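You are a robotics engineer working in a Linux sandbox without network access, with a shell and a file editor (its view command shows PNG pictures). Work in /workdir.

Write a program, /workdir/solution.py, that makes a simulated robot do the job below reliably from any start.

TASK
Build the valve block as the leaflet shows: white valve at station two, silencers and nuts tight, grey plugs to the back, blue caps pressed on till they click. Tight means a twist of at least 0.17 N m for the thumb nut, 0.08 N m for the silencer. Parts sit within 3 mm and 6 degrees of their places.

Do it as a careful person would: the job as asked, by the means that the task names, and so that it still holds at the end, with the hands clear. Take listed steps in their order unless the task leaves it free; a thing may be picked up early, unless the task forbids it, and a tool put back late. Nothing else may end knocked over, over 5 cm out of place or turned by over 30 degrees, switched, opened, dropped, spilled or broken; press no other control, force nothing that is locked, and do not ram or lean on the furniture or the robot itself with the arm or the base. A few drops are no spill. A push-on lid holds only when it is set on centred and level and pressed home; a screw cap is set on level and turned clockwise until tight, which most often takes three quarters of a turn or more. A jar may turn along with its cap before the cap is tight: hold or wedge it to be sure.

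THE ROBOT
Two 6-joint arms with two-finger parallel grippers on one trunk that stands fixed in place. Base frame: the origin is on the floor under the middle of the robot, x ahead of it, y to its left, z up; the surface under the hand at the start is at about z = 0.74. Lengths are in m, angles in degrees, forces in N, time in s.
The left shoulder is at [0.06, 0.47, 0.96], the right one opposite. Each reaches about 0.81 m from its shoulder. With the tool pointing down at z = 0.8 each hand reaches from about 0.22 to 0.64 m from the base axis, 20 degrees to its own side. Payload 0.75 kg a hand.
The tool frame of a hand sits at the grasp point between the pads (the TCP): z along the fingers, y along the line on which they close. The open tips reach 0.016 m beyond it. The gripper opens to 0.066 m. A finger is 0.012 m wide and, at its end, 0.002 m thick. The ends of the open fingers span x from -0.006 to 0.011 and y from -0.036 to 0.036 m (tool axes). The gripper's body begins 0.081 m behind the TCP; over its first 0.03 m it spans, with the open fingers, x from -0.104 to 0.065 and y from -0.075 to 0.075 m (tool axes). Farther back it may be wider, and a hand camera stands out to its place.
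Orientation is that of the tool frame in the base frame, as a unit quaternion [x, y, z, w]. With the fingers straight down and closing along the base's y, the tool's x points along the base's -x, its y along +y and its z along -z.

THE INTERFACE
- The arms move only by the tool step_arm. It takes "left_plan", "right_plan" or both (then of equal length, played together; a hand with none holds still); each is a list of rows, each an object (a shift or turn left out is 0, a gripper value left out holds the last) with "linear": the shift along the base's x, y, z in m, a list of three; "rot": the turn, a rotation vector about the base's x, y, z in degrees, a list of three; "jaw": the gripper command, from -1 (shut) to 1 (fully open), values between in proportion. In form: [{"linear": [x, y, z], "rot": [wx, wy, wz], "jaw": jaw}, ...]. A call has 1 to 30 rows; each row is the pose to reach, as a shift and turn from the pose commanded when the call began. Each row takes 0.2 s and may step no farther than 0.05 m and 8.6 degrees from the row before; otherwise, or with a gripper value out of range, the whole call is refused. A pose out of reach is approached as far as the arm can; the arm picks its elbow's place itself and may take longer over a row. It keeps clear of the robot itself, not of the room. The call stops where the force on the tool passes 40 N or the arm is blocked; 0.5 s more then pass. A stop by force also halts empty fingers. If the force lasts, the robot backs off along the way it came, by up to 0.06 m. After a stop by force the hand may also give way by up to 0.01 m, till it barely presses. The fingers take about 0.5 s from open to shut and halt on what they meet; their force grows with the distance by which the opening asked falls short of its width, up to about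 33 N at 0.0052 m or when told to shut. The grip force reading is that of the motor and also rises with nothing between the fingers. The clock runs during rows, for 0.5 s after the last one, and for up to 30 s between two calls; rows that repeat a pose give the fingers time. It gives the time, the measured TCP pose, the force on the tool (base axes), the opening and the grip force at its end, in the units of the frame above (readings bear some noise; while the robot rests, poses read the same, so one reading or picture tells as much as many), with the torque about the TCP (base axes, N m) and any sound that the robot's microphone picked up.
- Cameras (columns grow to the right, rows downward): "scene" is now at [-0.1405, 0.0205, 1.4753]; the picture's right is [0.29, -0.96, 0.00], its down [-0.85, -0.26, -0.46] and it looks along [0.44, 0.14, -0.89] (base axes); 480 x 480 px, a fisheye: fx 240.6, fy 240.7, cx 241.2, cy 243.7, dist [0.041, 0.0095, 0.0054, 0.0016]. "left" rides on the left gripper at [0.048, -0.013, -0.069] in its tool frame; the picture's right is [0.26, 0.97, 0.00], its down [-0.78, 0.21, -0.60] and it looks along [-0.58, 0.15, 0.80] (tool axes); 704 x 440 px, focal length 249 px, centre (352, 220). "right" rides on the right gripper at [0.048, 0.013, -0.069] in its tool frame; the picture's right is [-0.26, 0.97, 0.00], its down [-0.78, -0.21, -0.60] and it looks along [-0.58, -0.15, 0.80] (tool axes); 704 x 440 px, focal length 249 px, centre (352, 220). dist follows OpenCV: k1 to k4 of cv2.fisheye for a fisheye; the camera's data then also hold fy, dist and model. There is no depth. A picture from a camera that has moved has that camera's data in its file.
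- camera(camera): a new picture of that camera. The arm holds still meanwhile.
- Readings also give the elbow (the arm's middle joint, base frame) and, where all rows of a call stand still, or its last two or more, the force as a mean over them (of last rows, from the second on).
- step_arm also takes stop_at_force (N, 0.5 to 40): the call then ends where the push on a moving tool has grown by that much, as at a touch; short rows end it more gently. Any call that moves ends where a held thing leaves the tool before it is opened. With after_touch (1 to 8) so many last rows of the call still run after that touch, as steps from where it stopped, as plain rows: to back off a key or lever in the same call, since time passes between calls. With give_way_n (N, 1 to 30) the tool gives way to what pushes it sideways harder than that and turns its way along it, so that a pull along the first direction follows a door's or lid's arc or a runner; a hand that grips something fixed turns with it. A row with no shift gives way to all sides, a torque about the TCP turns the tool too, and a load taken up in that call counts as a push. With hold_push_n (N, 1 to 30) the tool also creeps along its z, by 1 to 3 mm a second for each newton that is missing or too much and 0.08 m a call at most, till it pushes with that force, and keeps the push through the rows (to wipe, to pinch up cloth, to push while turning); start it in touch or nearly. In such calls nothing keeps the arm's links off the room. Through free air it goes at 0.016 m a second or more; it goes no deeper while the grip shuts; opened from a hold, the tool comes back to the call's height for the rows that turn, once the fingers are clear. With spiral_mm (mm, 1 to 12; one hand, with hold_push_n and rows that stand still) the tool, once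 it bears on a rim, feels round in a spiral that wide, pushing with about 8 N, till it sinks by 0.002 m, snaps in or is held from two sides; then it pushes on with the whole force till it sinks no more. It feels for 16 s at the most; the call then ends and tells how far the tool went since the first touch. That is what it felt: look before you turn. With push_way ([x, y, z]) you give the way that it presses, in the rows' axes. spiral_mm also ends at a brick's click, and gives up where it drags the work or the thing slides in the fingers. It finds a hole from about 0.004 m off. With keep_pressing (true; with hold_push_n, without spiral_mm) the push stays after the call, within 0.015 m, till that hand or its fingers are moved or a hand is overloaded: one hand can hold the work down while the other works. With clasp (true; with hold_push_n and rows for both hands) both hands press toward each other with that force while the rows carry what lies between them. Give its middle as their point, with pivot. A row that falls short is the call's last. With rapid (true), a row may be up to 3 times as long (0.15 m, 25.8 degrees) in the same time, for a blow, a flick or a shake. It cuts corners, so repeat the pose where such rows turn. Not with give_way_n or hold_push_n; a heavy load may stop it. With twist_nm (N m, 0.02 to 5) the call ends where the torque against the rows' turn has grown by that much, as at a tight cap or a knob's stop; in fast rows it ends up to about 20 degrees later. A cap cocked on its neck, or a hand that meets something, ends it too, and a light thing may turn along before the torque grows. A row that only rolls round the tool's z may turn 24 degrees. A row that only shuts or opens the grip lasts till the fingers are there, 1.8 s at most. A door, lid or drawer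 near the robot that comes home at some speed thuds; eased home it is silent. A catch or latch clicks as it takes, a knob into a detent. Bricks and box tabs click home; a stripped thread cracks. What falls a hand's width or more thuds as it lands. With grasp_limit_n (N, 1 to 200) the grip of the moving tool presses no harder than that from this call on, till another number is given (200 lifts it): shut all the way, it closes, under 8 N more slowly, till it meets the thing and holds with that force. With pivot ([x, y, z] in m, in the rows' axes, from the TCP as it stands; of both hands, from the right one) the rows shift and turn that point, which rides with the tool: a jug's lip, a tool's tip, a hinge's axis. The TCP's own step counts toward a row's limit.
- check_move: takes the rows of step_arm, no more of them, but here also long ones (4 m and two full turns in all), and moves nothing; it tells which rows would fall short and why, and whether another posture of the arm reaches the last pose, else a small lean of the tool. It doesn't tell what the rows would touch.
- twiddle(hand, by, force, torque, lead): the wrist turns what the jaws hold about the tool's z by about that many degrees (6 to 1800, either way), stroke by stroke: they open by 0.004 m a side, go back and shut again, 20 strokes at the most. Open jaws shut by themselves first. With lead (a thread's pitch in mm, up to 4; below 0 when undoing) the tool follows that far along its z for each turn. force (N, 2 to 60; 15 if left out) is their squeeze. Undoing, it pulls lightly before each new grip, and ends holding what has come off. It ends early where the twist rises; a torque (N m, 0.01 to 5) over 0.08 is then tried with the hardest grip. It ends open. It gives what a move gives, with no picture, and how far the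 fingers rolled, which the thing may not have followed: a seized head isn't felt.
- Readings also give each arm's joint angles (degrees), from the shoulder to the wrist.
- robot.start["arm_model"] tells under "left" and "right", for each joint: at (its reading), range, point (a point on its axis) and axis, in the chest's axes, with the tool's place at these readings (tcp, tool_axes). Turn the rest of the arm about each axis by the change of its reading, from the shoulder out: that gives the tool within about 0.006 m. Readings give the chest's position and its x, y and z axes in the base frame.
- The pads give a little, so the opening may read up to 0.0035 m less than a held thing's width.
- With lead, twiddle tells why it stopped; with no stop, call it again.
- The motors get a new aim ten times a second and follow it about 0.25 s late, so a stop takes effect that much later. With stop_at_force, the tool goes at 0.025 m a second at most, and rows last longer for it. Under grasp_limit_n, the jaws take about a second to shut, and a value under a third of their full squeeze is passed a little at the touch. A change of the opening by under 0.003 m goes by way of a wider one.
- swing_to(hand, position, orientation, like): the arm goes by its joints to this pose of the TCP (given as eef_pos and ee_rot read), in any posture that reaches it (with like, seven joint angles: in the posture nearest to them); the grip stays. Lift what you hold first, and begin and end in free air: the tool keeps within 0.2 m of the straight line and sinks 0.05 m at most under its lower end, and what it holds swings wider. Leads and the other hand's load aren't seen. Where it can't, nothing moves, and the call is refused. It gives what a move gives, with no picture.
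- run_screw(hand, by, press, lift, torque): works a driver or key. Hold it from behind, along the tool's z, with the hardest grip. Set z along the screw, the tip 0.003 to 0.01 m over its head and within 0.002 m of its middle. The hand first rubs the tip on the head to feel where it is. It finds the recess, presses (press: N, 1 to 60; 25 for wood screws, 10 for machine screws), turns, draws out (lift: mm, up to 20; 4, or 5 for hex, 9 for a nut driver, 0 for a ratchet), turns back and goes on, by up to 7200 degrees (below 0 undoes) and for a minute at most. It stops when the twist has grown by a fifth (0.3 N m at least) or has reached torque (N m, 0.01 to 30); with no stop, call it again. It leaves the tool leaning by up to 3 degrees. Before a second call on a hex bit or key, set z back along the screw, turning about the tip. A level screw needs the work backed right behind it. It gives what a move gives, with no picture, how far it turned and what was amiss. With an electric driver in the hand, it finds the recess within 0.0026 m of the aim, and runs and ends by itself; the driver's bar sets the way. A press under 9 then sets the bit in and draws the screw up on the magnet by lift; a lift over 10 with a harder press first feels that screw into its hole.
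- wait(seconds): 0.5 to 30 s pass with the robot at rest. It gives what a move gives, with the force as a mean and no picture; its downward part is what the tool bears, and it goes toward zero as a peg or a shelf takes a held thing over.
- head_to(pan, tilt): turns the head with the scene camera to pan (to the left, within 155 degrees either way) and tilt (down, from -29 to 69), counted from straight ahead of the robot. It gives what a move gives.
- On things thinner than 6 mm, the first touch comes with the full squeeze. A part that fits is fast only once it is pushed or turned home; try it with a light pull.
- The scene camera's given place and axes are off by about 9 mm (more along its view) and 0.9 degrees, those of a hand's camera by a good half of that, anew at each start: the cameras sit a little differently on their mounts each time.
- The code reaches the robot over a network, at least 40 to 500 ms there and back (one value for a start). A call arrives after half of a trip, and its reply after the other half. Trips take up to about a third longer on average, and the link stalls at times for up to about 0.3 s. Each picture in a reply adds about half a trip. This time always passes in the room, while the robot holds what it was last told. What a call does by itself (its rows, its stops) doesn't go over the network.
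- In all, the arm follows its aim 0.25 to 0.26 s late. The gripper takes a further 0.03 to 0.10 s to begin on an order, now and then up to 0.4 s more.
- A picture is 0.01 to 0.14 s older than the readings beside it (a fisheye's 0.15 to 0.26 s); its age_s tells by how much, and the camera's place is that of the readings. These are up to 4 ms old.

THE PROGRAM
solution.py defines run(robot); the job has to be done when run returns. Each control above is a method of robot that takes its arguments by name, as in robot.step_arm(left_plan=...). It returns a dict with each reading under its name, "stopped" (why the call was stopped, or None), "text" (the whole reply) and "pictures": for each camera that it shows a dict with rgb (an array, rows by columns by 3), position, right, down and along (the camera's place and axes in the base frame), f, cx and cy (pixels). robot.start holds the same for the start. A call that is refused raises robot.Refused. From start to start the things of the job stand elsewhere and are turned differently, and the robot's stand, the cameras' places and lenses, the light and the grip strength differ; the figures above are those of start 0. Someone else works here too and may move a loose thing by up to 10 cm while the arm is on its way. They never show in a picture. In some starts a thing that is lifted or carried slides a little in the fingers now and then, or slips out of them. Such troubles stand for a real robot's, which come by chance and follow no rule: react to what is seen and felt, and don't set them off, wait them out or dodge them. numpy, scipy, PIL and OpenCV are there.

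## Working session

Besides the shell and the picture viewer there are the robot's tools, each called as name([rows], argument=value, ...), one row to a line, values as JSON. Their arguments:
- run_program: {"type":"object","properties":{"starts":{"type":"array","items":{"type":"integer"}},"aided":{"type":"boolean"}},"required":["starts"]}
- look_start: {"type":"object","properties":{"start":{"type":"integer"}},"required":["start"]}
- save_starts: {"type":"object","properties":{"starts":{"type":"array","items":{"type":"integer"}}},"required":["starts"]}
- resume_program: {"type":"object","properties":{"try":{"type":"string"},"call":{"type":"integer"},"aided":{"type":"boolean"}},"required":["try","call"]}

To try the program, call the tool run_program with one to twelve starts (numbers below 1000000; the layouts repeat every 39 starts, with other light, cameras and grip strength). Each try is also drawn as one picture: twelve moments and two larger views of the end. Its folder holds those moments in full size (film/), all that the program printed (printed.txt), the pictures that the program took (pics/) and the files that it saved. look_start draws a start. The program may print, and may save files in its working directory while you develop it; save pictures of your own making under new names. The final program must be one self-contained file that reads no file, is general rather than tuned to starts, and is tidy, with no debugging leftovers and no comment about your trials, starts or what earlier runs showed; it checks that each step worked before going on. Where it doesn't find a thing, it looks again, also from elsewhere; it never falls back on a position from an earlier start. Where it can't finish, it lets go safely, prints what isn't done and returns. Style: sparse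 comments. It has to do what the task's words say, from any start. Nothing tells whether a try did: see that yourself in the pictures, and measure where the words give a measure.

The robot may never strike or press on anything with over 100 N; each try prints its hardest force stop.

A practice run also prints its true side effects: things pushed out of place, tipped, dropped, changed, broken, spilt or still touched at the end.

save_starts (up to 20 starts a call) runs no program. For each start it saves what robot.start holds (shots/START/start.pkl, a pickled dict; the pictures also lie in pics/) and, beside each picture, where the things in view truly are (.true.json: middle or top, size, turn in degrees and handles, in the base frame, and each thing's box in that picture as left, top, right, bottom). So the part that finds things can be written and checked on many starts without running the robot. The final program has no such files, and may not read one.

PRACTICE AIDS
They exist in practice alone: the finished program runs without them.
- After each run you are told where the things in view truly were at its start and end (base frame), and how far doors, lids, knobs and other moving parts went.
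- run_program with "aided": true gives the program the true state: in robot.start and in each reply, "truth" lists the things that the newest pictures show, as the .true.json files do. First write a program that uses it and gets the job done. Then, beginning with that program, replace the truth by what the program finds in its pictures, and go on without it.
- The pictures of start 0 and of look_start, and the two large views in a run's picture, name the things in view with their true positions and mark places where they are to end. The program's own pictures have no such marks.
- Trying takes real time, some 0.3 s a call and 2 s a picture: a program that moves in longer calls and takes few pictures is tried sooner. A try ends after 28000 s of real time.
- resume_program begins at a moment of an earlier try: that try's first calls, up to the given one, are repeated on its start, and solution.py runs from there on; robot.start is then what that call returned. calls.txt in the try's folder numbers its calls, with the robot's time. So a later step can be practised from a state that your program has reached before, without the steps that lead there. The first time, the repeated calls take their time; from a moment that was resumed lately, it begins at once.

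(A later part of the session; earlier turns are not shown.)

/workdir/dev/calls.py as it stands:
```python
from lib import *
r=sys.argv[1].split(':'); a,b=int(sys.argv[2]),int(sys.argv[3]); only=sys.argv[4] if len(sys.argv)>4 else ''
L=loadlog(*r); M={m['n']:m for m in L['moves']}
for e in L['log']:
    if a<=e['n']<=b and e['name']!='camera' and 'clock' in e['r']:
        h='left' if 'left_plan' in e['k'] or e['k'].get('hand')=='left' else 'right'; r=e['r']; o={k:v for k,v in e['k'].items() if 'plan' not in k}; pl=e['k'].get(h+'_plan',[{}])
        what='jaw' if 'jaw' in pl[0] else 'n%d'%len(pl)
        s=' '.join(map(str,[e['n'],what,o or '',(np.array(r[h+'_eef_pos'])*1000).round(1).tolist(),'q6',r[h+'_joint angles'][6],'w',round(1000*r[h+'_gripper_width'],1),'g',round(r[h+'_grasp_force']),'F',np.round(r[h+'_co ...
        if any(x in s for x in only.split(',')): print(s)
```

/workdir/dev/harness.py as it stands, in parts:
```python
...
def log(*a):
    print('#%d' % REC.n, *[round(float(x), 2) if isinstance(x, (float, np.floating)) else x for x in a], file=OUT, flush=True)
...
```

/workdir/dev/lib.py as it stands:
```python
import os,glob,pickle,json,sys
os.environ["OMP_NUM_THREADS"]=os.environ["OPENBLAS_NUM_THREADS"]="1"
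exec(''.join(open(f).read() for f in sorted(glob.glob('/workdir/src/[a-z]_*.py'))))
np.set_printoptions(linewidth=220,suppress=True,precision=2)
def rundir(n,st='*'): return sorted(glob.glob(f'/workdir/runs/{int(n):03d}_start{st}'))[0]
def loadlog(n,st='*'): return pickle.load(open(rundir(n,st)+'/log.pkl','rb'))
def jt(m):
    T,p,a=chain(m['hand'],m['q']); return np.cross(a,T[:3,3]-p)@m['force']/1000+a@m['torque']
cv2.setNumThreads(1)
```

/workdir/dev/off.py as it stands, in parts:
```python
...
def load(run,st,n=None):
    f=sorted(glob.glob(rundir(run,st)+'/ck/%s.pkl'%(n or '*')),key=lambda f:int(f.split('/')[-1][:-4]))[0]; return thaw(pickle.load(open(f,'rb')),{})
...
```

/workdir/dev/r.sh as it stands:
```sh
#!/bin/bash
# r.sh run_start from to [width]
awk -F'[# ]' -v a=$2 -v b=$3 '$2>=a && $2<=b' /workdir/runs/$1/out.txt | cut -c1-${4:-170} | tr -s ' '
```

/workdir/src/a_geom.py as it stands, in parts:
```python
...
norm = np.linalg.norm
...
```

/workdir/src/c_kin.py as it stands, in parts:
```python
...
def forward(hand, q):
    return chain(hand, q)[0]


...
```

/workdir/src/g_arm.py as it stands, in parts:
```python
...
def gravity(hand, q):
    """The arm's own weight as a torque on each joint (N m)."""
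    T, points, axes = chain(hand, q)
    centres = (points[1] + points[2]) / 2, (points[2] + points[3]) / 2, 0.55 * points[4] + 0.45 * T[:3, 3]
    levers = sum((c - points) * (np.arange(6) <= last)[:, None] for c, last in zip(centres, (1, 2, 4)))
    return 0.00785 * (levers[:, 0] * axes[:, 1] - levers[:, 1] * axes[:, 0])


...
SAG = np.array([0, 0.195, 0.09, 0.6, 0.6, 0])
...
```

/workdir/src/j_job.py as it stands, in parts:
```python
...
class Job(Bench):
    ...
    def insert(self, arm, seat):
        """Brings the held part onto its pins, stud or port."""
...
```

```bash
cd /workdir/dev; ./r.sh 043_start47 250 277; echo; ./r.sh 043_start53 645 680; echo; ./r.sh 043_start37 435 490; echo;  ./r.sh 043_start28 465 503; grep -A3 "MOVE seal" ../runs/043*/out.txt | grep picked | cut -c1-150
```

```text
#252 SITS silencer 0.71 [-0.2 -0. -0.2 -0. 0.2] truth [-134.2 8.7 23. 14. 0. ]
#252 CK 460 cpu 104 mb 252
#252 MOVE seal right w 56 [ 543. -364. 756. 95. 0.] lean 0 -> seat 0.0 lean 0 [ 53. 53. 59. -5. 70. -37.]
#255 locate True 0.91 [-0.9 -1.1 -0.6 0.1 0.1 -0.4]
#262 picked True 0.73 w 54.9 [ 0.5 0. 0.4 -0. -0.4 0. ]
#264 >> step_arm ['stopped in row 19 (right hand): the held thing left the tool']
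#264 TROUBLE the arm was stopped on its way
#276 found seal 0.52 [428. -52. 772. 90. 2.]
#276 SITE [411.7 -37. 740. -90.9 0. ]
#276 no way seal
#276 no way seal
#276 no way seal
#276 no way seal
#276 no way seal
#276 no way seal
#276 no way seal
#276 no way seal
#276 no way seal
#276 no way seal
#276 no way seal
#276 no way seal
#276 no way seal
#276 no way seal
#276 no way seal
#276 no way seal
#276 no way seal
#276 TROUBLE there is no way to handle a part

#647 SITS silencer 0.77 [ 0.1 -0.1 -0. 0. 0.2] truth [134. 6. 23. -23. 0.]
#647 CK 1188 cpu 183 mb 250
#647 MOVE seal right w 56 [ 634. -301. 755. 102. 0.] lean 8 -> seat 0.0 lean 8 [ 51. 56. 52. 6. 64. 141.]
#651 locate True 0.93 [ 2. 4.9 -0.7 0.1 0.3 0.4]
#658 picked True 0.72 w 54.9 [-0.3 0. -1.9 -0.2 0.8 0. ]
#660 >> step_arm ['stopped in row 26 (right hand): the held thing left the tool']
#660 TROUBLE the arm was stopped on its way

#437 locate True 0.93 [-0.5 0.3 0.2 -0. 0.1 0. ]
#446 picked True 0.81 w 55.0 [ 0. 0. -0.1 -0. 0.7 0. ]
#448 >> step_arm ['stopped in row 24 (right hand): the held thing left the tool']
#448 TROUBLE the arm was stopped on its way
#454 found seal 0.95 [ 495. -122. 745. 83. 6.]
#454 SITE [414.2 -56. 740. -85.4 0. ]
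#454 MOVE seal right w 56 [ 495. -122. 745. 83. 6.] lean 6 -> seat 0.0 lean 0 [ 50. 51. 62. -1. 67. -46.]
#457 locate True 0.96 [-0.2 -0.1 -0.6 0.2 -0. 0.1]
#464 picked True 0.84 w 55.0 [-1.6 0. 1.4 0.2 0.6 0. ]
#468 held 0.8 [ 1.1 0.1 0.1 -0.1 -0. 0.1]
#468 at [ 2. -1. 23.3 -0.3 0.3] truth [ 1.9 -1.1 23. -0. 0. ] F [-2. -2. 2.]
#474 at [-1.1 0.8 9.6 0.1 0.5] truth [-1. 0.1 9. -0. 1. ] F [-4. -5. 14.]
#477 at [-1.7 1. 25.2 0.1 0.2] truth [-0.9 1.1 25. 1. 0. ] F [3. 2. 3.]
#485 at [-0. 0.2 0.3 0.1 0.5] truth [0. 0. 0. 1. 1.] F [ 3. 3. 14.]
#490 SITS seal 0.92 [-0.1 0. -0.8 0. 0.4] truth [ 0. 0. 30. 1. 0.]
#490 CK 868 cpu 149 mb 246
#490 MOVE valve left w 22 [499. 222. 739. 44. 0.] lean 8 -> seat -60.0 lean 8 [-55. 55. 50. 5. 73. 118.]

#466 SITS valve 0.6 [-0.2 0.2 0.7 -0.5 0.2] truth [20. 0.3 34. -1. 0. ]
#466 CK 842 cpu 177 mb 244
#466 MOVE valve left w 22 [ 653. 349. 739. -114. 0.] lean 8 -> seat 60.0 lean 8 [-58. 58. 44. 10. 71. -58.]
#469 locate True 0.55 [-2.5 1. 1.7 0.1 0.1 0.9]
#475 picked True 0.37 w 21.4 [-0.2 0. 1. -0.6 -0.7 0. ]
#478 at [-0.7 1. 20. 0.3 0.4] truth [-1. 2. 19. 0. 1.] F [ 1. -2. 3.]
#484 held 0.46 [-0. -0.2 -0. -0. -0.1 0.2]
#484 at [ 0.3 0.4 1.3 -0.2 0.2] truth [ 0. 1. 0. -1. 2.] F [-0. -2. 9.]
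#489 SITS valve 0.21 None truth [81. 1.4 34. -2. 34. ]
#491 no manifold 0.4
#493 SITS valve 0.17 None truth [81. 1.4 34. -2. 34. ]
#495 SITS valve 0.27 None truth [81. 1.4 34. -2. 34. ]
#495 TROUBLE the valve doesn't sit right
#497 SITE [422. 50.6 740. -90.4 0. ]
#497 MOVE valve right w 56 [421. -10. 774. -90. 0.] lean 8 -> seat 60.0 lean 8 [ 50. 52. 55. 4. 69. -37.]
#502 TROUBLE the valve isn't where it was
../runs/043_start22/out.txt-#248   picked True 0.77 w 54.9 [-0.7  0.  -1.5 -0.1  0.1  0. ]
../runs/043_start26/out.txt-#276   picked True 0.8 w 54.9 [-1.2  0.   0.8 -0.   0.3  0. ]
../runs/043_start28/out.txt-#359   picked True 0.81 w 54.8 [-0.6  0.  -0.1  0.6 -0.1 -0. ]
../runs/043_start36/out.txt-#319   picked True 0.82 w 54.8 [-0.1  0.  -1.  -0.1 -0.5  0. ]
../runs/043_start37/out.txt-#446   picked True 0.81 w 55.0 [ 0.   0.  -0.1 -0.   0.7  0. ]
../runs/043_start37/out.txt-#464   picked True 0.84 w 55.0 [-1.6  0.   1.4  0.2  0.6  0. ]
../runs/043_start47/out.txt-#262   picked True 0.73 w 54.9 [ 0.5  0.   0.4 -0.  -0.4  0. ]
../runs/043_start53/out.txt-#658   picked True 0.72 w 54.9 [-0.3  0.  -1.9 -0.2  0.8  0. ]
../runs/043_start55/out.txt-#376   picked True 0.78 w 54.8 [-0.7  0.   1.3 -0.   0.   0. ]
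../runs/043_start56/out.txt-#443   picked True 0.85 w 54.8 [-0.2  0.   0.6 -0.4 -0.2  0. ]
../runs/043_start58/out.txt-#303   picked True 0.84 w 55.0 [ 0.1 -0.   0.7  0.1  0.2 -0. ]
../runs/043_start59/out.txt-#393   picked True 0.78 w 54.8 [ 0.6  0.  -2.4 -0.4 -0.   0. ]
../runs/043_start66/out.txt-#375   picked True 0.79 w 54.9 [-0.   0.  -1.4  0.1  0.6 -0. ]
```

```bash
cd /workdir/dev; python calls.py 043:28 478 490; cat show.py; python show.py 043:28 2 0.9 478 484 489 493
```

```text
479 n2  [407.3 -26.7 823.4] q6 56.9 w 21.4 g 33 F [0 0 2] Tz 0.01 
480 n2  [406.3 -26.5 818.9] q6 56.4 w 21.4 g 33 F [-8 11 0] Tz 0.0 
481 n2  [406.7 -27.1 818.8] q6 56.4 w 21.4 g 33 F [-9 16 0] Tz -0.04 
482 n2  [406.9 -27.7 816.1] q6 56.4 w 21.4 g 33 F [-2 1 3] Tz 0.04 
483 n2  [407.2 -28.0 812.8] q6 56.6 w 21.4 g 32 F [0 -2 9] Tz 0.1 
485 n2  [408.2 -30.1 821.5] q6 56.6 w 21.4 g 33 F [-8 14 -1] Tz -0.03 
486 jaw  [408.8 -31.2 821.4] q6 56.6 w 29.4 g 1 F [1 -2 1] Tz 0.02 
487 n7  [410.1 -33.6 879.8] q6 55.5 w 29.4 g 0 F [3 -5 -3] Tz 0.0 
488 jaw  [409.9 -33.7 880.5] q6 55.5 w 65.9 g 0 F [12 -19 0] Tz 0.02 
490 n14  [387.5 -2.2 906.2] q6 2.9 w 65.9 g 0 F [0 -2 4] Tz 0.0 
from lib import *
# show.py run[:start] cols scale n n n [crop=x0,y0,x1,y1] [plain]
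r=sys.argv[1].split(':'); d=rundir(*r); cols=int(sys.argv[2]); sc=float(sys.argv[3]); crop=[0,0,704,440]; ns=[]; plain=False
for a in sys.argv[4:]:
    if a.startswith('crop='): crop=[int(x) for x in a[5:].split(',')]
    elif a=='plain': plain=True
    else: ns.append(int(a))
P={p['n']:p for p in loadlog(*r)['pics']}; ims=[]
files=sorted([f for f in glob.glob(d+'/pics/*t.png') if '/000_' not in f],key=lambda f:int(f.split('/')[-1].split('_')[0])); files=dict(zip(sorted(P)[::-1],files[::-1]))
for n in ns:
    n=min(P,key=lambda k:abs(k-n+.1)); p=P[n]; im=cv2.resize(cv2.imread(files[n]),None,fx=sc,fy=sc,interpolation=cv2.INTER_CUBIC if sc>=1 else cv2.INTER_AREA); best={}
    for k,T0,T,q,seen in p['fits']:
        key=[b for b in best if b[0]==k and norm(best[b][0][:3,3]-T[:3,3])<(150 if k=='manifold' else 25)]; key=key[0] if key else (k,len(best))
        if key not in best or q>best[key][1]: best[key]=(T,q)
    for (k,_),(T,q) in ([] if plain else best.items()):
        E=SHAPES[k].outline(inv(T)[:3,3]); X=apply(T,E[:,:3])
        for u in project(X[X[:,2]>5]):
            if abs(u).max()<2000: cv2.circle(im,tuple(np.round(((u+.5)*sc-.5)*16).astype(int)),8,(0,255,0) if k=='manifold' else (0,255,255) if k=='seal' else (0,0,255),-1,cv2.LINE_AA,4)
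    c=(np.array(crop)*sc).astype(int); im=im[c[1]:c[3],c[0]:c[2]].copy(); cv2.putText(im,str(n),(2,14),0,.5,(0,255,255),1); ims.append(im)
ims+=[ims[0]*0]*(-len(ims)%cols)
cv2.imwrite('/tmp/a.png',np.vstack([np.hstack(ims[i:i+cols]) for i in range(0,len(ims),cols)]))
```

View /tmp/a.png

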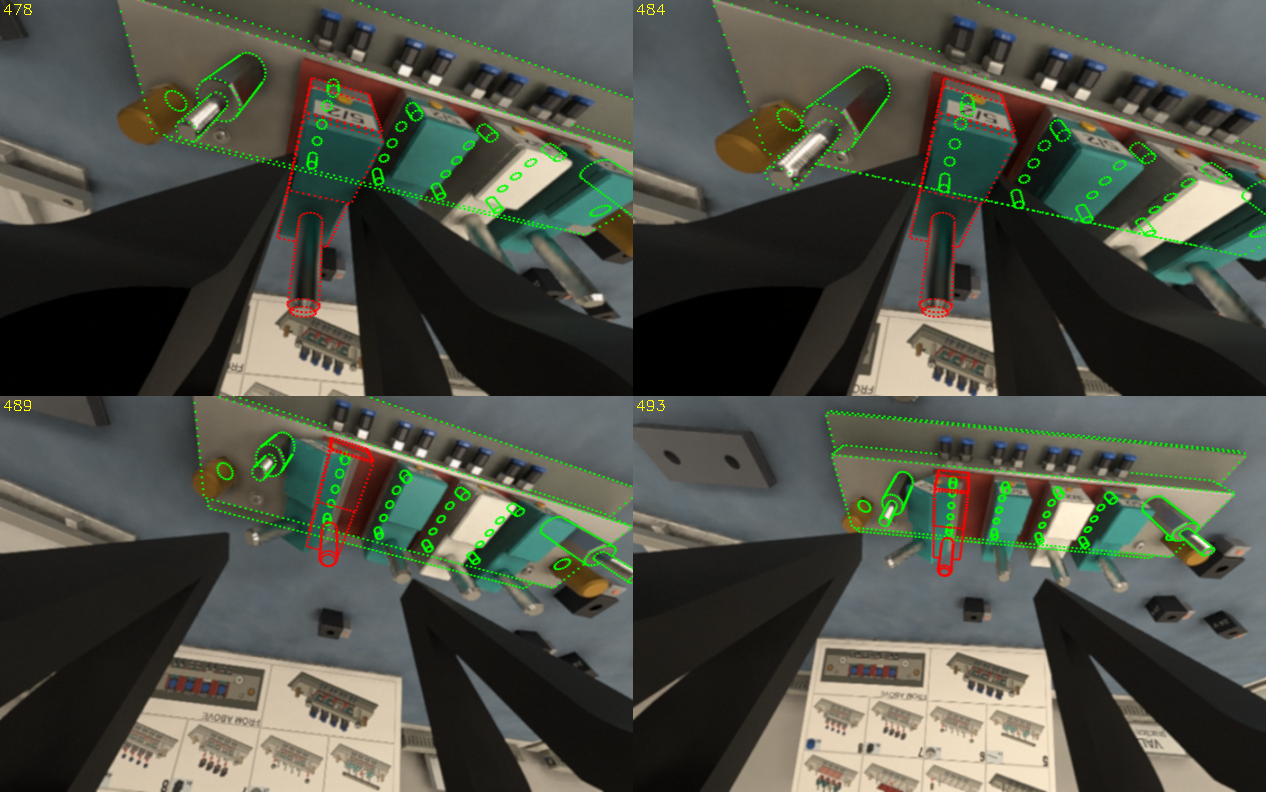

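```bash
cd /workdir/dev; cat > /tmp/t.py <<'E'
import sys; sys.path.insert(0,'/workdir/dev')
from lib import *
L=loadlog('043','28')
for m in L['moves']:
    if 476<=m['n']<=488: print(m['n'],m['q'],m['aims'][-1]-m['aim0'],m['aims'][-1]-(m['q']-SAG*gravity('left',m['q'])), jt(m).round(2))
D=[]
for d in sorted(glob.glob('/workdir/runs/043*')):
    L=pickle.load(open(d+'/log.pkl','rb'))
    for m in L['moves']:
        if len(m['aims'])==2 and np.allclose(m['aims'][-1],m['q0']-SAG*gravity(m['hand'],m['q0'])):
            v=(forward(m['hand'],m['q'])-forward(m['hand'],m['q0']))[:3,3]; D.append((norm(v),d[-2:],m['n'],m['held'],v.round(1),(m['aims'][-1]-m['aim0']).round(1),(m['q']-m['q0']).round(1),m['q'][2].round()))
D.sort(key=lambda x:-x[0]); print(len(D),np.percentile([x[0] for x in D],[50,75,90,97]))
for x in D[:22]: print(*x[1:])
E
timeout 300 python /tmp/t.py
```

```text
476 [-12.89  53.31  51.34   1.1   64.64  11.8 ] [ 0.04 -5.67 -2.27 -0.11  5.12  0.04] [-0.   -2.08  0.77  0.17 -0.61 -0.45] [-0.2   2.85  0.79 -0.07 -0.67 -0.04]
477 [-57.74  56.43  42.91   8.62  73.15 -56.9 ] [-44.89   6.52  -9.14   7.44   9.24 -68.35] [-0.04  1.35  0.06  0.04  0.09 -0.11] [-0.05 -2.2  -1.54  0.18 -0.4   0.02]
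479 [-57.73  57.17  42.98   8.59  72.59 -56.9 ] [ 0.    0.58  0.02 -0.15 -0.43  0.11] [ 0.12  1.11  0.39 -0.27 -0.16  0.36] [-0.09 -1.05 -0.44  0.09  0.18  0.03]
480 [-57.71  57.82  42.52   8.29  72.91 -56.4 ] [ 0.    0.27  0.02 -0.1  -0.27  0.14] [ 0.1   0.74  0.87 -0.07 -0.75  0.  ] [ 0.04  1.68  3.23 -0.07  2.62  0.01]
481 [-57.71  57.95  42.28   8.3   72.91 -56.4 ] [ 0.01  0.    0.    0.   -0.17 -0.06] [ 0.11  0.6   1.11 -0.07 -0.91 -0.05] [0.87 2.12 4.29 0.08 3.48 0.01]
482 [-57.72  58.25  42.23   8.29  72.56 -56.4 ] [ 0.02  0.4   0.38  0.   -0.83 -0.14] [ 0.14  0.71  1.54 -0.07 -1.4  -0.2 ] [-0.37 -1.17 -0.18 -0.    0.55  0.01]
483 [-57.71  58.45  42.48   8.3   72.   -56.6 ] [ 0.03  0.34  0.44  0.   -0.78 -0.15] [ 0.15  0.84  1.73 -0.08 -1.61 -0.14] [-0.6  -5.07 -2.7   0.11 -0.06 -0.03]
485 [-57.72  58.34  41.05   8.19  73.18 -56.6 ] [-0.09 -0.85 -1.7   0.07  1.65  0.25] [ 0.06  0.11  1.46  0.1  -1.15  0.1 ] [ 0.59  2.74  4.14 -0.04  3.05  0.01]
487 [-57.8   57.38  31.8    8.1   82.81 -55.5 ] [-0.19 -3.05 -9.17 -0.34 10.01  0.94] [-0.04 -1.98  1.55 -0.16 -0.76 -0.06] [-0.09  1.06 -0.37  0.01 -1.22 -0.01]
740 [0.31 0.65 1.33 2.17]
28 485 None [ 0.7 -2.7  8.8] [-0.1 -0.9 -1.7  0.1  1.6  0.2] [-0.1 -0.1 -1.5 -0.1  1.2 -0.1] 41.0
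56 390 None [2.4 3.3 7.3] [-0.2 -0.4 -1.1  0.1  0.3  0.2] [ 0.   0.  -1.5 -0.1  0.8  0. ] 48.0
56 872 None [-1.4 -1.  -4.6] [-0.   1.5  1.1 -0.  -0.8 -0. ] [ 0.  -0.1  1.2  0.  -0.8  0. ] 44.0
59 950 valve [ 1.3 -1.5  3.9] [ 0.1 -1.7 -0.6 -0.1  0.4  0.3] [ 0.   0.  -0.8 -0.1  0.6  0.1] 56.0
59 558 None [-0.  -0.1  4.2] [-0.1 -1.6 -0.9  0.3  0.7 -1. ] [-0.  -0.1 -0.7  0.1  0.9 -0.3] 36.0
37 513 None [0.4 0.2 4. ] [-0.1 -1.5 -1.3  0.2  1.2 -0.1] [ 0.1  0.1 -1.  -0.2  1.2  0.1] 49.0
56 104 cap [1.2 2.6 2.8] [-0.1 -1.2 -1.4  0.4  0.9 -0.8] [-0.1 -0.  -0.7  0.3  0.5 -0.3] 89.0
37 728 None [ 0.9 -1.2  3.5] [-0.1 -0.9 -0.7  0.1  0.9  0.4] [ 0.   0.  -0.8 -0.1  0.6  0. ] 60.0
26 148 None [0.9 1.1 3.5] [-0.1 -1.  -0.5  0.2  0.2 -0.1] [-0.   0.1 -0.9  0.1  0.8  0. ] 47.0
53 151 coil [ 1.5 -0.4  3.2] [-0.  -1.5 -0.7 -0.   1.   0.5] [ 0.   0.  -0.7 -0.1  0.5  0. ] 51.0
22 286 valve [ 1.1 -0.5  3.1] [-0.  -1.7 -0.7 -0.   0.5  0. ] [ 0.   0.  -0.7  0.1  0.8  0. ] 61.0
56 892 None [-0.5 -1.3 -3. ] [ 0.1 -1.1 -0.6 -0.   0.6 -0.2] [ 0.  -0.   0.7 -0.2 -0.5  0.1] 54.0
55 260 None [ 0.2 -0.6  3.2] [-0.1 -1.2 -0.6  0.1  0.4 -0.3] [-0.   0.  -0.6 -0.   0.7  0. ] 44.0
59 1204 None [-0.1 -0.3  3.1] [-0.1  0.1 -1.  -0.   0.9 -0.2] [-0.  -0.  -0.6 -0.   0.8  0. ] 56.0
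56 625 None [-0.  -0.1  3.1] [-0.1 -1.6 -0.7  0.2  0.8 -0.4] [-0.  -0.  -0.6  0.   1.1  0.1] 74.0
66 524 None [0.5 0.8 3. ] [-0.1 -1.5 -0.8  0.1  0.8 -0. ] [ 0.   0.2 -0.9 -0.1  0.7  0.1] 40.0
59 192 silencer [0.7 1.3 2.5] [ 0.  -1.4 -1.  -0.   0.5 -0.1] [ 0.   0.  -0.6 -0.1  0.5  0. ] 67.0
26 137 None [-0.1  0.6  2.8] [-0.  -0.8 -0.7 -0.1  0.8 -0.3] [ 0.1  0.  -0.6 -0.   0.6  0. ] 47.0
56 364 None [-1.   0.3 -2.4] [ 0.   1.7  0.2  0.  -0.1  0. ] [ 0.1 -0.   0.5 -0.1 -0.5  0.1] 45.0
22 748 None [-2.  -1.  -1.2] [-0.1 -1.2 -0.2  0.2  0.3 -0.1] [ 0.   0.   0.2 -0.1  0.2  0.1] 101.0
37 762 None [ 1.4 -1.4  1.3] [ 0.  -0.9 -0.5  0.3  0.5 -0.2] [-0.   0.  -0.3  0.1 -0.1  0. ] 60.0
55 249 None [-0.5  0.4 -2.2] [-0.2  1.7  0.3 -0.1  0.3 -0.1] [-0.   0.   0.4  0.  -0.3  0. ] 42.0
```

```bash
cd /workdir/dev; cat > /tmp/t.py <<'E'
import sys; sys.path.insert(0,'/workdir/dev')
from lib import *
C=collections.Counter()
for d in sorted(glob.glob('/workdir/runs/0[34]*')):
    try: L=pickle.load(open(d+'/log.pkl','rb'))
    except: continue
    for m in L['moves']:
        if m['held']: C[m['held']]+=len(m['aims'])
        if m['stopped'] and 'left the tool' in m['stopped']:
            r=int(m['stopped'].split('row ')[1].split()[0]); P=[forward(m['hand'],a) for a in m['aims']]
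            print(d[-11:],m['n'],m['held'],r,len(m['aims']),[int(norm((a-b)[:3,3])) for a,b in zip(P,P[1:])][max(0,r-6):r+1])
print(C)
E
timeout 300 python /tmp/t.py; ./r.sh 043_start58 730 790; python calls.py 043:58 755 768
```

```text
/031_start0 56 white valve 5 5 [15, 12, 12, 0]
/031_start0 909 None 2 19 [31, 28, 28]
/031_start8 682 None 1 15 [0, 0]
/031_start8 694 None 2 2 [0]
/031_start8 783 nut 5 5 [12, 11, 11, 0]
/033_start8 600 None 1 2 [0]
038_start14 167 None 11 11 [8, 8, 8, 8, 0]
/038_start8 726 None 1 19 [24, 21]
041_start24 200 silencer 8 37 [12, 0, 6, 6, 5, 5, 6]
041_start24 558 None 1 22 [8, 8]
041_start24 639 None 1 16 [17, 0]
041_start24 1117 None 1 17 [30, 0]
041_start25 928 nut 1 48 [0, 0]
041_start25 957 nut 5 5 [13, 12, 12, 0]
041_start25 978 nut 5 5 [13, 12, 12, 0]
041_start25 995 nut 5 5 [13, 12, 12, 0]
041_start25 1013 nut 5 5 [13, 11, 11, 0]
041_start25 1036 nut 5 5 [13, 11, 11, 0]
041_start25 1053 nut 5 5 [13, 11, 11, 0]
041_start25 1071 nut 5 5 [13, 11, 11, 0]
041_start25 1088 nut 5 5 [13, 11, 11, 0]
041_start33 76 coil 12 19 [13, 13, 14, 14, 14, 14, 0]
041_start33 906 None 1 21 [24, 30]
042_start53 144 coil 5 5 [13, 14, 12, 0]
043_start37 448 seal 24 35 [19, 19, 19, 19, 19, 19, 19]
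043_start37 1019 coil 5 5 [11, 11, 11, 0]
043_start47 264 seal 19 26 [28, 28, 29, 0, 14, 24, 0]
043_start53 660 seal 26 26 [0, 13, 9, 4, 0]
043_start55 408 valve 24 28 [28, 0, 37, 0, 0, 14, 9]
043_start56 870 nut 3 3 [2, 0]
Counter({'silencer': 8914, 'nut': 6891, 'valve': 6528, 'coil': 6085, 'cap': 5133, 'bar': 2492, 'white valve': 2084, 'seal': 1467})
#736 roll {'twist_nm': 0.07} 57 -0.09 22.9 torque grew by the amount aske
#763 home 23 [ -0.4 0.6 -13.4 0. 0.2 -0.3] [ -1.1 -0.8 -23. -0.4 0.7 0. ]
#765 bad hold -5 0.0
#769 manifold right q 0.62 seen 1166 [ 8.05 -1.69 -0.26 -0.03 -0.03 -0.05]
#781 home 12 [ -2.4 -8.4 -23.9 -0.4 0.5 -0.3] [ 0.2 -1. -2.5 0.1 0.2 -0.1]
#790 TIGHT True [0.13, 0.12, 0.2, 0.22, 0.27, 0.32, 0.4]
755 n2  [399.2 -24.9 829.5] q6 -51.8 w 31.6 g 4 F [2 7 2] Tz -0.04 
756 n2  [400.3 -26.1 825.6] q6 -51.7 w 30.5 g 2 F [5 11 -1] Tz -0.02 
757 n9  [406.0 -22.7 863.9] q6 -52.7 w 29.8 g 0 F [3 2 1] Tz 0.02 
758 n2  [400.9 -26.7 851.0] q6 -52.5 w 29.8 g 0 F [-2 -3 0] Tz -0.02 
759 n2  [401.5 -26.4 849.7] q6 -52.5 w 30.2 g 1 F [-2 -3 7] Tz 0.01 
760 n2  [401.8 -26.3 849.5] q6 -52.5 w 30.6 g 3 F [-1 -3 17] Tz 0.02 
761 n7  [401.6 -25.8 861.7] q6 -52.6 w 29.8 g 0 F [1 0 3] Tz 0.02 
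762 n2  [401.0 -27.0 849.5] q6 -52.6 w 30.0 g 0 F [3 4 7] Tz -0.03 
763 n2  [401.5 -26.7 849.3] q6 -52.4 w 30.8 g 2 F [1 0 18] Tz 0.06 
764 n2  [400.8 -27.2 849.7] q6 -52.4 w 29.8 g 0 F [-6 -8 -2] Tz -0.05 
765 jaw  [401.5 -26.4 849.7] q6 -52.4 w 0.0 g 18 F [8 9 2] Tz -0.01 
766 n2  [401.5 -26.4 849.7] q6 -52.4 w 0.0 g 18 F [7 8 1] Tz -0.02 
767 jaw  [401.0 -27.4 850.1] q6 -52.5 w 30.0 g 0 F [-6 -7 -3] Tz 0.0 
768 n1  [401.1 -27.3 850.3] q6 -52.5 w 30.0 g 0 F [-5 -6 -2] Tz -0.02 
```

```bash
cd /workdir; cat src/e_vision.py src/f_find.py
```

```text
# ---------------------------------------------------------------- hand cameras

FOCAL, CENTRE, FRAME = 249.0, np.array([351.5, 219.5]), np.array([704, 440])
EDGE_NOISE = 1.8
Fit = collections.namedtuple("Fit", "T quality seen information")


def camera_pose(data):
    u, _, v = np.linalg.svd(np.array([data["right"], data["down"], data["along"]]).T)
    T = pose(np.array(data["position"]) * 1000)
    T[:3, :3] = u @ v
    return T


def project(P):
    return FOCAL * P[..., :2] / np.maximum(P[..., 2:], 1) + CENTRE


def sample(image, uv):
    flat = np.clip(uv, -9e3, 9e3).reshape(len(uv), -1, 2).astype(np.float32)
    return cv2.remap(image, flat, None, cv2.INTER_LINEAR, borderMode=cv2.BORDER_REPLICATE).reshape(*uv.shape[:-1], -1)


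def tones(rgb, on_table):
    """Each pixel's blueness, greenness and brightness on a log scale, counted from the mat's."""
    r, g, b = np.log(cv2.GaussianBlur(rgb.astype(np.float32), (0, 0), 0.8) + 6).transpose(2, 0, 1)
    image = np.dstack([b - r, g - (r + b) / 2, (r + g + b) / 3])
    seen = sample(image, on_table)
    seen = seen[(seen[:, 0] > 0.05) & (seen[:, 0] < 0.8) & (abs(seen[:, 1]) < 0.15) & (seen[:, 2] > 4)]
    if len(seen) < 20:
        return image - np.float32([0.38, 0, 4.7])
    return image - np.median(seen[seen[:, 0] > np.percentile(seen[:, 0], 85) - 0.12], axis=0)


@functools.lru_cache(None)
def fingers(width):
    s = Shape()
    for side in (-1, 1):
        def inner(x, z):
            return np.array([x, side * (width / 2 + 0.102 * (16 - z)), z])

        def outer(x, z):
            return np.array([x, side * (width / 2 + 2.42 + 0.433 * (16 - z)), z])

        face = np.array([0.0, -side, 0.0])
        s.line(inner(6.7, 16), inner(-1, 16), face, -UP, 0, 2)
        s.line(inner(-2.67, 14), inner(-22.32, -40), face, -UP).line(outer(8.09, 14), outer(15.03, -20), face, -UP)
        s.line(inner(-0.3, -7.17), inner(-17.25, -53.68), face, face, 0, 0.5)
        s.line(inner(2.53, -5.9), inner(9.67, -41.69), face, face, 0, 0.5)
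        s.solid([f(x, z) for f in (inner, outer) for x, z in ((7.7, 16), (-2, 16), (19, -39), (-22, -39))])
        knuckle = ((19, -38), (24, -43), (26, -50), (24, -57), (-22, -39), (-30, -60), (21, -81), (-30, -81))
        s.solid([[x, side * (width / 2 + y), z] for y in (5.6, 28) for x, z in knuckle])
    return s


class Picture:
    """A hand camera's picture, with the camera's pose and a mask over the fingers."""

    def __init__(self, rgb, camera, arm=None, q=None):
        self.rgb, self.camera, self.arm, self.q = rgb, camera, arm, q
        self.mask = np.full(rgb.shape[:2], 255, np.uint8)
        self.mask[4:-4, 4:-4] = 0

    def renewed(self):
        """Takes the camera's pose from what is now known of the arm."""
        self.camera = self.arm.camera(self.q)
        return self

    def pixels(self, points):
        return project(apply(inv(self.camera), points))

    def silhouette(self, shape, T, grow=0):
        mask = np.zeros_like(self.mask)
        for corners in shape.corners:
            P = apply(inv(self.camera) @ T, corners)
            if P[:, 2].max() > 5:
                cv2.fillConvexPoly(mask, cv2.convexHull(project(P).round().astype(np.int32)), 255)
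        return cv2.dilate(mask, np.ones((2 * grow + 1,) * 2, np.uint8))

    def cover(self, shape, T):
        self.mask |= self.silhouette(shape, T, 3)

    def free(self, uv):
        return sample(self.mask, uv)[..., 0] == 0

    def colours(self):
        """For each colour, how well each pixel matches it, in per cent."""
        uv = lattice(range(8, FRAME[0], 16), range(8, FRAME[1], 16))
        channels = cv2.split(tones(self.rgb, uv[self.free(uv)]))
        offs = ([np.maximum(low - c, c - high) / soft for c, low, high, soft in zip(channels, ends[::2], ends[1::2], (0.06, 0.04, 0.2))]
                for ends in COLOURS.values())
        return [np.uint8(100 * np.clip(1 - np.max(off, axis=0), 0, 1)) for off in offs]

    @property
    @functools.lru_cache(2)
    def image(self):
        return cv2.GaussianBlur(np.sqrt(self.rgb.astype(np.float32) + 8) * 16, (0, 0), 0.7)

    @property
    @functools.lru_cache(2)
    def grain(self):
        """The strength of the edge at each pixel, times the cosine and sine of twice its direction."""
        soft = cv2.GaussianBlur(self.image, (0, 0), 1.5)
        x, y = cv2.Sobel(soft, -1, 1, 0), cv2.Sobel(soft, -1, 0, 1)
        c, s = (x * x - y * y).sum(2), (2 * x * y).sum(2)
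        size = np.hypot(c, s) + 1
        return np.dstack([c, s]) * (np.minimum(np.sqrt(size) / 55, 1) / size)[..., None]

    def showing(self, colour):
        return np.uint8(255 * (self.colours[list(COLOURS).index(colour)] > 90)) & ~self.mask

    def unhidden(self, rows, T, others):
        eye = self.camera[:3, 3]
        for other in others:
            points = apply(T, rows[:, :3])
            if (norm(np.cross(unit(points - eye), other.middle() - eye), axis=1) < other.shape.radius).any():
                rows = rows[~other.shape.hides(apply(inv(other.T), eye), apply(inv(other.T), points))]
        return rows

    def outline(self, shape, T, others=(), most=9999):
        return self.unhidden(shape.outline(apply(inv(T), self.camera[:3, 3]), most), T, others)

    def likeness(self, shape, T, others=(), shifts=np.zeros(3), most=200):
        """How much of the shape has its own colours; what is out of sight counts against it."""
        whole = shape.face(apply(inv(T), self.camera[:3, 3]), most)
        skin, match, area = self.unhidden(whole, T, others), 0, 1e-6
        for colour in np.unique(skin[:, 7]).astype(int):
            rows = skin[skin[:, 7] == colour]
            uv = project(apply(inv(self.camera) @ T, rows[:, :3]) + (shifts @ self.camera[:3, :3])[..., None, :])
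            free = self.free(uv)
            match, area = match + sample(self.colours[colour], uv)[..., 0] * free @ rows[:, 6], area + free @ rows[:, 6]
        return match / 50 / (area + whole[:, 6].sum())

    def rays(self, T, edges):
        """Edge points in the camera's frame, their pixels, and their directions along and across."""
        T = inv(self.camera) @ T
        P = apply(T, edges[:, :3])
        uv = project(P)
        along = unit(project(P + 0.1 * edges[:, 3:6] @ T[:3, :3].T) - uv)
        return P, uv, along, along[:, ::-1] * [-1, 1]

    def nearest_edges(self, uv, along, across, polarity, radius):
        """The offset and the contrast of the best edge across each point."""
        s = np.arange(-radius - 2, radius + 2.01, 0.5)
        strip = s[:, None, None] * across[:, None, None] + np.array([[-1.0], [0], [1]]) * along[:, None, None]
        profile = sample(self.image, uv[:, None, None] + strip).mean(2)
        step = profile[:, 2:] - profile[:, :-2]
        size = np.where(step.sum(2) * polarity[:, None] < 0, 0, norm(step, axis=2) / 1.73)
        peak = (size[:, 1:-1] >= size[:, :-2]) & (size[:, 1:-1] > size[:, 2:])
        k = (peak * np.sqrt(size[:, 1:-1]) * np.exp(-0.5 * (s[2:-2] / (0.8 * radius)) ** 2)).argmax(1)
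        i = np.arange(len(k))
        a, b, c = size[i, k], size[i, k + 1], size[i, k + 2]
        return s[k + 2] + 0.25 * (a - c) / np.minimum(a - 2 * b + c, -1e-6) * peak[i, k], b * peak[i, k]

    def fit(self, shape, T, cov, radii=(6, 4, 3, 2, 2), others=(), start=None):
        """Moves the shape till its edges lie on those of the picture; T and cov are the prior."""
        prior, stiffness = T, np.linalg.inv(cov)
        T = T if start is None else start
        for n, radius in enumerate(radii):
            if n % 2 == 0:
                edges = self.outline(shape, T, others)
                edges = edges[self.free(self.rays(T, edges)[1])] if len(edges) else edges
            if len(edges) < 10:
                return Fit(prior, 0.0, 0.0, np.zeros((6, 6)))
            P, uv, along, across = self.rays(T, edges)
            offset, contrast = self.nearest_edges(uv, along, across, edges[:, 12], radius)
            weight = np.clip((contrast - 1.5) / 5, 0, 1) * edges[:, 13]
            g = (np.c_[across * FOCAL, -((uv - CENTRE) * across).sum(1)] / P[:, 2:]) @ (inv(self.camera) @ T)[:3, :3]
            J = np.c_[g, np.radians(np.cross(edges[:, :3], g))]
            x, pull = np.zeros(6), stiffness @ twist_of(inv(prior) @ T)
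            for scale in (0.6, 0.6, 0.3, 0.3, 0.3):
                w = weight / (1 + ((offset - J @ x) / (radius * scale)) ** 2) ** 2 / EDGE_NOISE ** 2
                x = np.linalg.solve(J.T * w @ J + stiffness, J.T @ (w * offset) - pull)
            T = T @ pose(x[:3], x[3:])
        seen = edges[:, 13].sum()
        return Fit(T, (weight * (abs(offset - J @ x) < 0.8)).sum() / (seen + 3), seen, J.T * w @ J)

    def search(self, shape, T, span, step, yaws, others=(), keep=4):
        """The poses on a level grid round T that match the picture's edges and colours best."""
        line = step * np.arange(-round(span / step), round(span / step) + 1)
        grid, found = lattice(line, line, [0]), []
        for yaw in yaws:
            turned = yawed(apply(T, shape.middle), yaw) @ T
            edges = self.outline(shape, turned, others, 50 + 1.5 * shape.radius)
            if len(edges):
                P, _, _, across = self.rays(turned, edges)
                uv = project(P + (grid @ self.camera[:3, :3])[:, None])
                (x, y), grain, free = across.T, sample(self.grain, uv), self.free(uv)
                support = np.maximum(grain[..., 0] * (x * x - y * y) + grain[..., 1] * 2 * x * y, 0)
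                score = support * free @ edges[:, 13] / (free @ edges[:, 13] + 0.1 * edges[:, 13].sum())
                score *= 0.05 + self.likeness(shape, turned, others, grid, 40) ** 2
                found.append((score.max(), pose(grid[score.argmax()]) @ turned))
        return [T for _, T in sorted(found, key=lambda f: -f[0])[:keep]]


def find_mount(rgb, given, width):
    """The camera's true pose on the tool, from where the open fingers show."""
    picture, shape = Picture(rgb, given), fingers(round(width))
    P, _, _, across = picture.rays(np.eye(4), shape.edges[shape.edges[:, 13] >= 1])
    line = np.arange(-12, 12.1, 1.5)
    grid = np.array(list(itertools.product(line, line, np.arange(-20, 20.1, 2))), np.float32)
    uv = project(P + grid[:, None])
    grey = cv2.GaussianBlur(np.minimum(picture.image.mean(2), 170), (0, 0), 2)
    score = np.minimum(abs(sample(grey, uv + 3 * across) - sample(grey, uv - 3 * across)), 25).mean((1, 2))
    start = pose(given[:3, :3] @ grid[score.argmax()])
    return tr(x=0.27) @ inv(picture.fit(shape, start, spread(5, 5, 5, 0.5, 0.5, 0.5)).T) @ given


# ---------------------------------------------------------------- finding things

SCORE = operator.attrgetter("score")
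LYING = spread(3, 3, 2, 0.5, 0.5, 8)
# The rest is also sought under the seal and the bar on the rest, at these heights.
ALONGSIDE = {("rest", "seal"): 0, ("bar", "rest"): 15}


def scene_pixels(data, points):
    P = apply(inv(camera_pose(data)), points)
    r = np.hypot(P[..., :1], P[..., 1:2]) + 1e-9
    t = np.arctan2(r, P[..., 2:])
    bent = t * np.polyval([*data["dist"][::-1], 1], t * t)
    return P[..., :2] * bent / r * [data["f"], data["fy"]] + [data["cx"], data["cy"]]


def find_in_scene(data):
    """The rough poses of the manifold and the leaflet, each with a score."""
    image = tones(data["rgb"], scene_pixels(data, lattice(range(300, 700, 15), range(-400, 400, 15), [TABLE])))
    mat = np.float32((abs(image[..., 0]) < 0.17) & (abs(image[..., 2]) < 0.6))
    pale = np.float32(image[..., 0] < -0.17) * np.clip((image[..., 2] + 0.6) / 0.4, 0, 1)

    def best_place(*patches):
        places = lattice(range(300, 1000, 20), range(-300, 301, 25), range(-130, -49, 8))
        for _ in range(3):
            scores = np.zeros(len(places))
            for yaw in np.unique(places[:, 2]):
                chosen = places[:, 2] == yaw
                for points, shows in patches:
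                    P = apply(tr(z=TABLE) @ rz(yaw), points) + places[chosen, None] * [1, 1, 0]
                    scores[chosen] += sample(shows, scene_pixels(data, P)).mean((1, 2)) / len(patches)
            best = places[np.argsort(-scores)[:1 if len(places) > 5000 else 12]].mean(0)
            places = best + lattice(range(-16, 17, 4), range(-20, 21, 4), range(-5, 6))
        return tr(*best[:2], TABLE) @ rz(best[2]), scores.max()

    along = np.linspace(-1, 1, 15)
    block = np.vstack([lattice(150 * along, [-44], [5]), lattice(143 * along, [-20, 0, 24], [DECK])])
    around = np.vstack([lattice(150 * along, [-62, 78], [0]), lattice([-172, 172], 45 * along, [0])])
    sheet = np.vstack([lattice(202 * along, [0.36 * z - 96], [z]) for z in (8, 20, 120, 250)])
    before = np.vstack([lattice(200 * along, [-108], [0]), lattice([-224, 224], 30 * along - 70, [0])])
    return best_place((block, pale), (around, mat)), best_place((sheet, pale * (image[..., 2] > 0.2)), (before, mat))


def place_leaflet(pictures, T):
    """Moves the leaflet till the mat shows just outside its foot and its sides, and not inside them."""
    options = np.array([T @ tr(x, y) @ rz(a) for x, y, a in lattice(range(-28, 29, 4), range(-27, 28, 3), range(-5, 6))])

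    def mat(out):
        sides = [(side * (210 + out), 0.36 * z - 97, z) for side in (-1, 1) for z in range(5, 100, 10)]
        P = apply(options, np.vstack([lattice(range(-200, 201, 20), [-97 - out], [0]), sides]))
        return sum(sample(picture.showing("mat"), picture.pixels(P)).mean((1, 2)) for picture in pictures)

    return options[np.argmax(mat(3) - mat(-3) + mat(8) - mat(-8))]


def blobs(picture, colour, known):
    """The middle and the size of each patch of that colour on the table."""
    mat = cv2.morphologyEx(picture.showing("mat"), cv2.MORPH_OPEN, np.ones((11, 11), np.uint8))
    if not mat.any():
        return []
    patches = picture.showing(colour) & cv2.fillConvexPoly(mat, cv2.convexHull(cv2.findNonZero(mat)), 255)
    for thing in known:
        patches &= ~picture.silhouette(thing.shape, thing.T, 1)
    _, _, stats, centres = cv2.connectedComponentsWithStats(cv2.morphologyEx(patches, cv2.MORPH_OPEN, np.ones((3, 3), np.uint8)))
    return zip(centres[1:], stats[1:, cv2.CC_STAT_AREA])


def rated(picture, kind, fit, others, trust=0):
    """A sighting, scored by its edges, its colours and how it stands out from its surroundings."""
    shape = SHAPES[kind]
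    ring = picture.silhouette(shape, fit.T, 5) & ~picture.silhouette(shape, fit.T, 2)
    for other in others:
        if norm(other.middle() - fit.T[:3, 3]) < other.shape.radius + shape.radius:
            ring &= ~picture.silhouette(other.shape, other.T)
    alike = np.count_nonzero(ring & picture.showing(KINDS[kind].colour)) / (1 + np.count_nonzero(ring))
    score = fit.quality * max(trust, picture.likeness(shape, fit.T, others) * (1 - 0.7 * alike))
    score *= min(1, 1.25 - norm((fit.T - picture.camera)[:3, 3]) / 1200)
    # A nut or cap that lies upside down shows all the edges of an upright one, and more.
    tilt = tilt_of(fit.T)
    return Thing(kind, fit.T, score * (1 if tilt < 45 else 1.15 if tilt > 135 and kind in ("nut", "cap") else 0.88))


def doubt(shape, T, cov):
    """A covariance about the shape's middle and the base's axes, in the shape's frame."""
    return about(inv(T) @ pose(apply(T, shape.middle)), cov)


def best_match(picture, kind, starts, cov, others, radii=(4, 3, 2, 2), trust=0):
    """The best sighting that comes of fitting from each of the starts."""
    shape = SHAPES[kind]
    fits = [picture.fit(shape, T, doubt(shape, T, cov), radii, others) for T in starts]
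    return max((rated(picture, kind, fit, others, trust) for fit in fits), key=SCORE, default=Thing(kind, np.eye(4)))


def sightings(picture, kind, known):
    """Things of that kind in the picture, however they lie."""
    shape, eye = SHAPES[kind], picture.camera[:3, 3]
    for thing in known:
        if (kind, thing.kind) in ALONGSIDE and norm(thing.middle() - eye) < 400:
            T = tr(*thing.T[:2, 3], TABLE + ALONGSIDE[kind, thing.kind]) @ rz(yaw_of(thing.T))
            starts = [picture.search(shape, T @ tr(y=y), 12, 2, (-3, 0, 3), known, 1) for y in range(-48, 49, 24)]
            yield best_match(picture, kind, sum(starts, []), LYING, known)
    for centre, area in blobs(picture, KINDS[kind].colour, known):
        ray = picture.camera[:3, :3] @ np.r_[(centre - CENTRE) / FOCAL, 1]
        best = Thing(kind, np.eye(4))
        for rest, level in itertools.product(KINDS[kind].rests, KINDS[kind].levels):
            depth = (TABLE + level + apply(rest, shape.middle)[2] - eye[2]) / ray[2]
            T = tr(*(eye + depth * ray)[:2], TABLE + level) @ rest
            if (best.score < 0.75 or rest[2, 2] < -0.9) and 0 < depth * norm(ray) < 480 and 0.2 < area / (1 + picture.silhouette(shape, T).sum() / 255) < 2.5:
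                span, yaws = 3 + shape.radius / 4, headings(kind, rest, min(18, 500 / shape.radius))
                starts = picture.search(shape, T, span, max(span / 6, depth / 120), yaws, known, 4)
                best = max(best, best_match(picture, kind, starts, LYING, known), key=SCORE)
        if best.score > 0:
            yield best


def strays(picture, kind, known, point):
    """Things of that kind that have fallen onto a broad thing near the point."""
    shape = SHAPES[kind]
    solids = [apply(thing.T, corners) for thing in known for corners in thing.shape.corners if thing.kind != "leaflet"]
    levels = {round(P[:, 2].max()) for P in solids if np.ptp(P[:, :2], axis=0).max() > 65 and gap(P, point) < 30 + shape.radius / 2}
    for rest, level in itertools.product(KINDS[kind].rests, levels):
        yaws = headings(kind, rest, min(18, 500 / shape.radius))
        starts = picture.search(shape, tr(*point[:2], level) @ rest, 50, 2.5, yaws, known, 3)
        best = best_match(picture, kind, starts, spread(3, 3, 2, 3, 3, 8), known)
        if not any(thing.shape.holds(apply(inv(thing.T) @ best.T, shape.edges[:, :3])) for thing in known):
            yield best


def gap(corners, point):
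    """How far a point is outside the corners' hull, seen from above."""
    return -cv2.pointPolygonTest(cv2.convexHull(np.float32(corners[:, :2])), tuple(map(float, point[:2])), True)
```

```bash
cd /workdir/dev; python show.py 043:47 3 0.6 268 270 272 274 276 266 plain; cp /tmp/a.png /tmp/b.png;  python show.py 043:28 3 0.6 502 504 506 plain; python -c "
import cv2,numpy as np
cv2.imwrite('/tmp/a.png',np.vstack([cv2.imread('/tmp/b.png'),cv2.imread('/tmp/a.png')]))"
```

```text
(no output)
```

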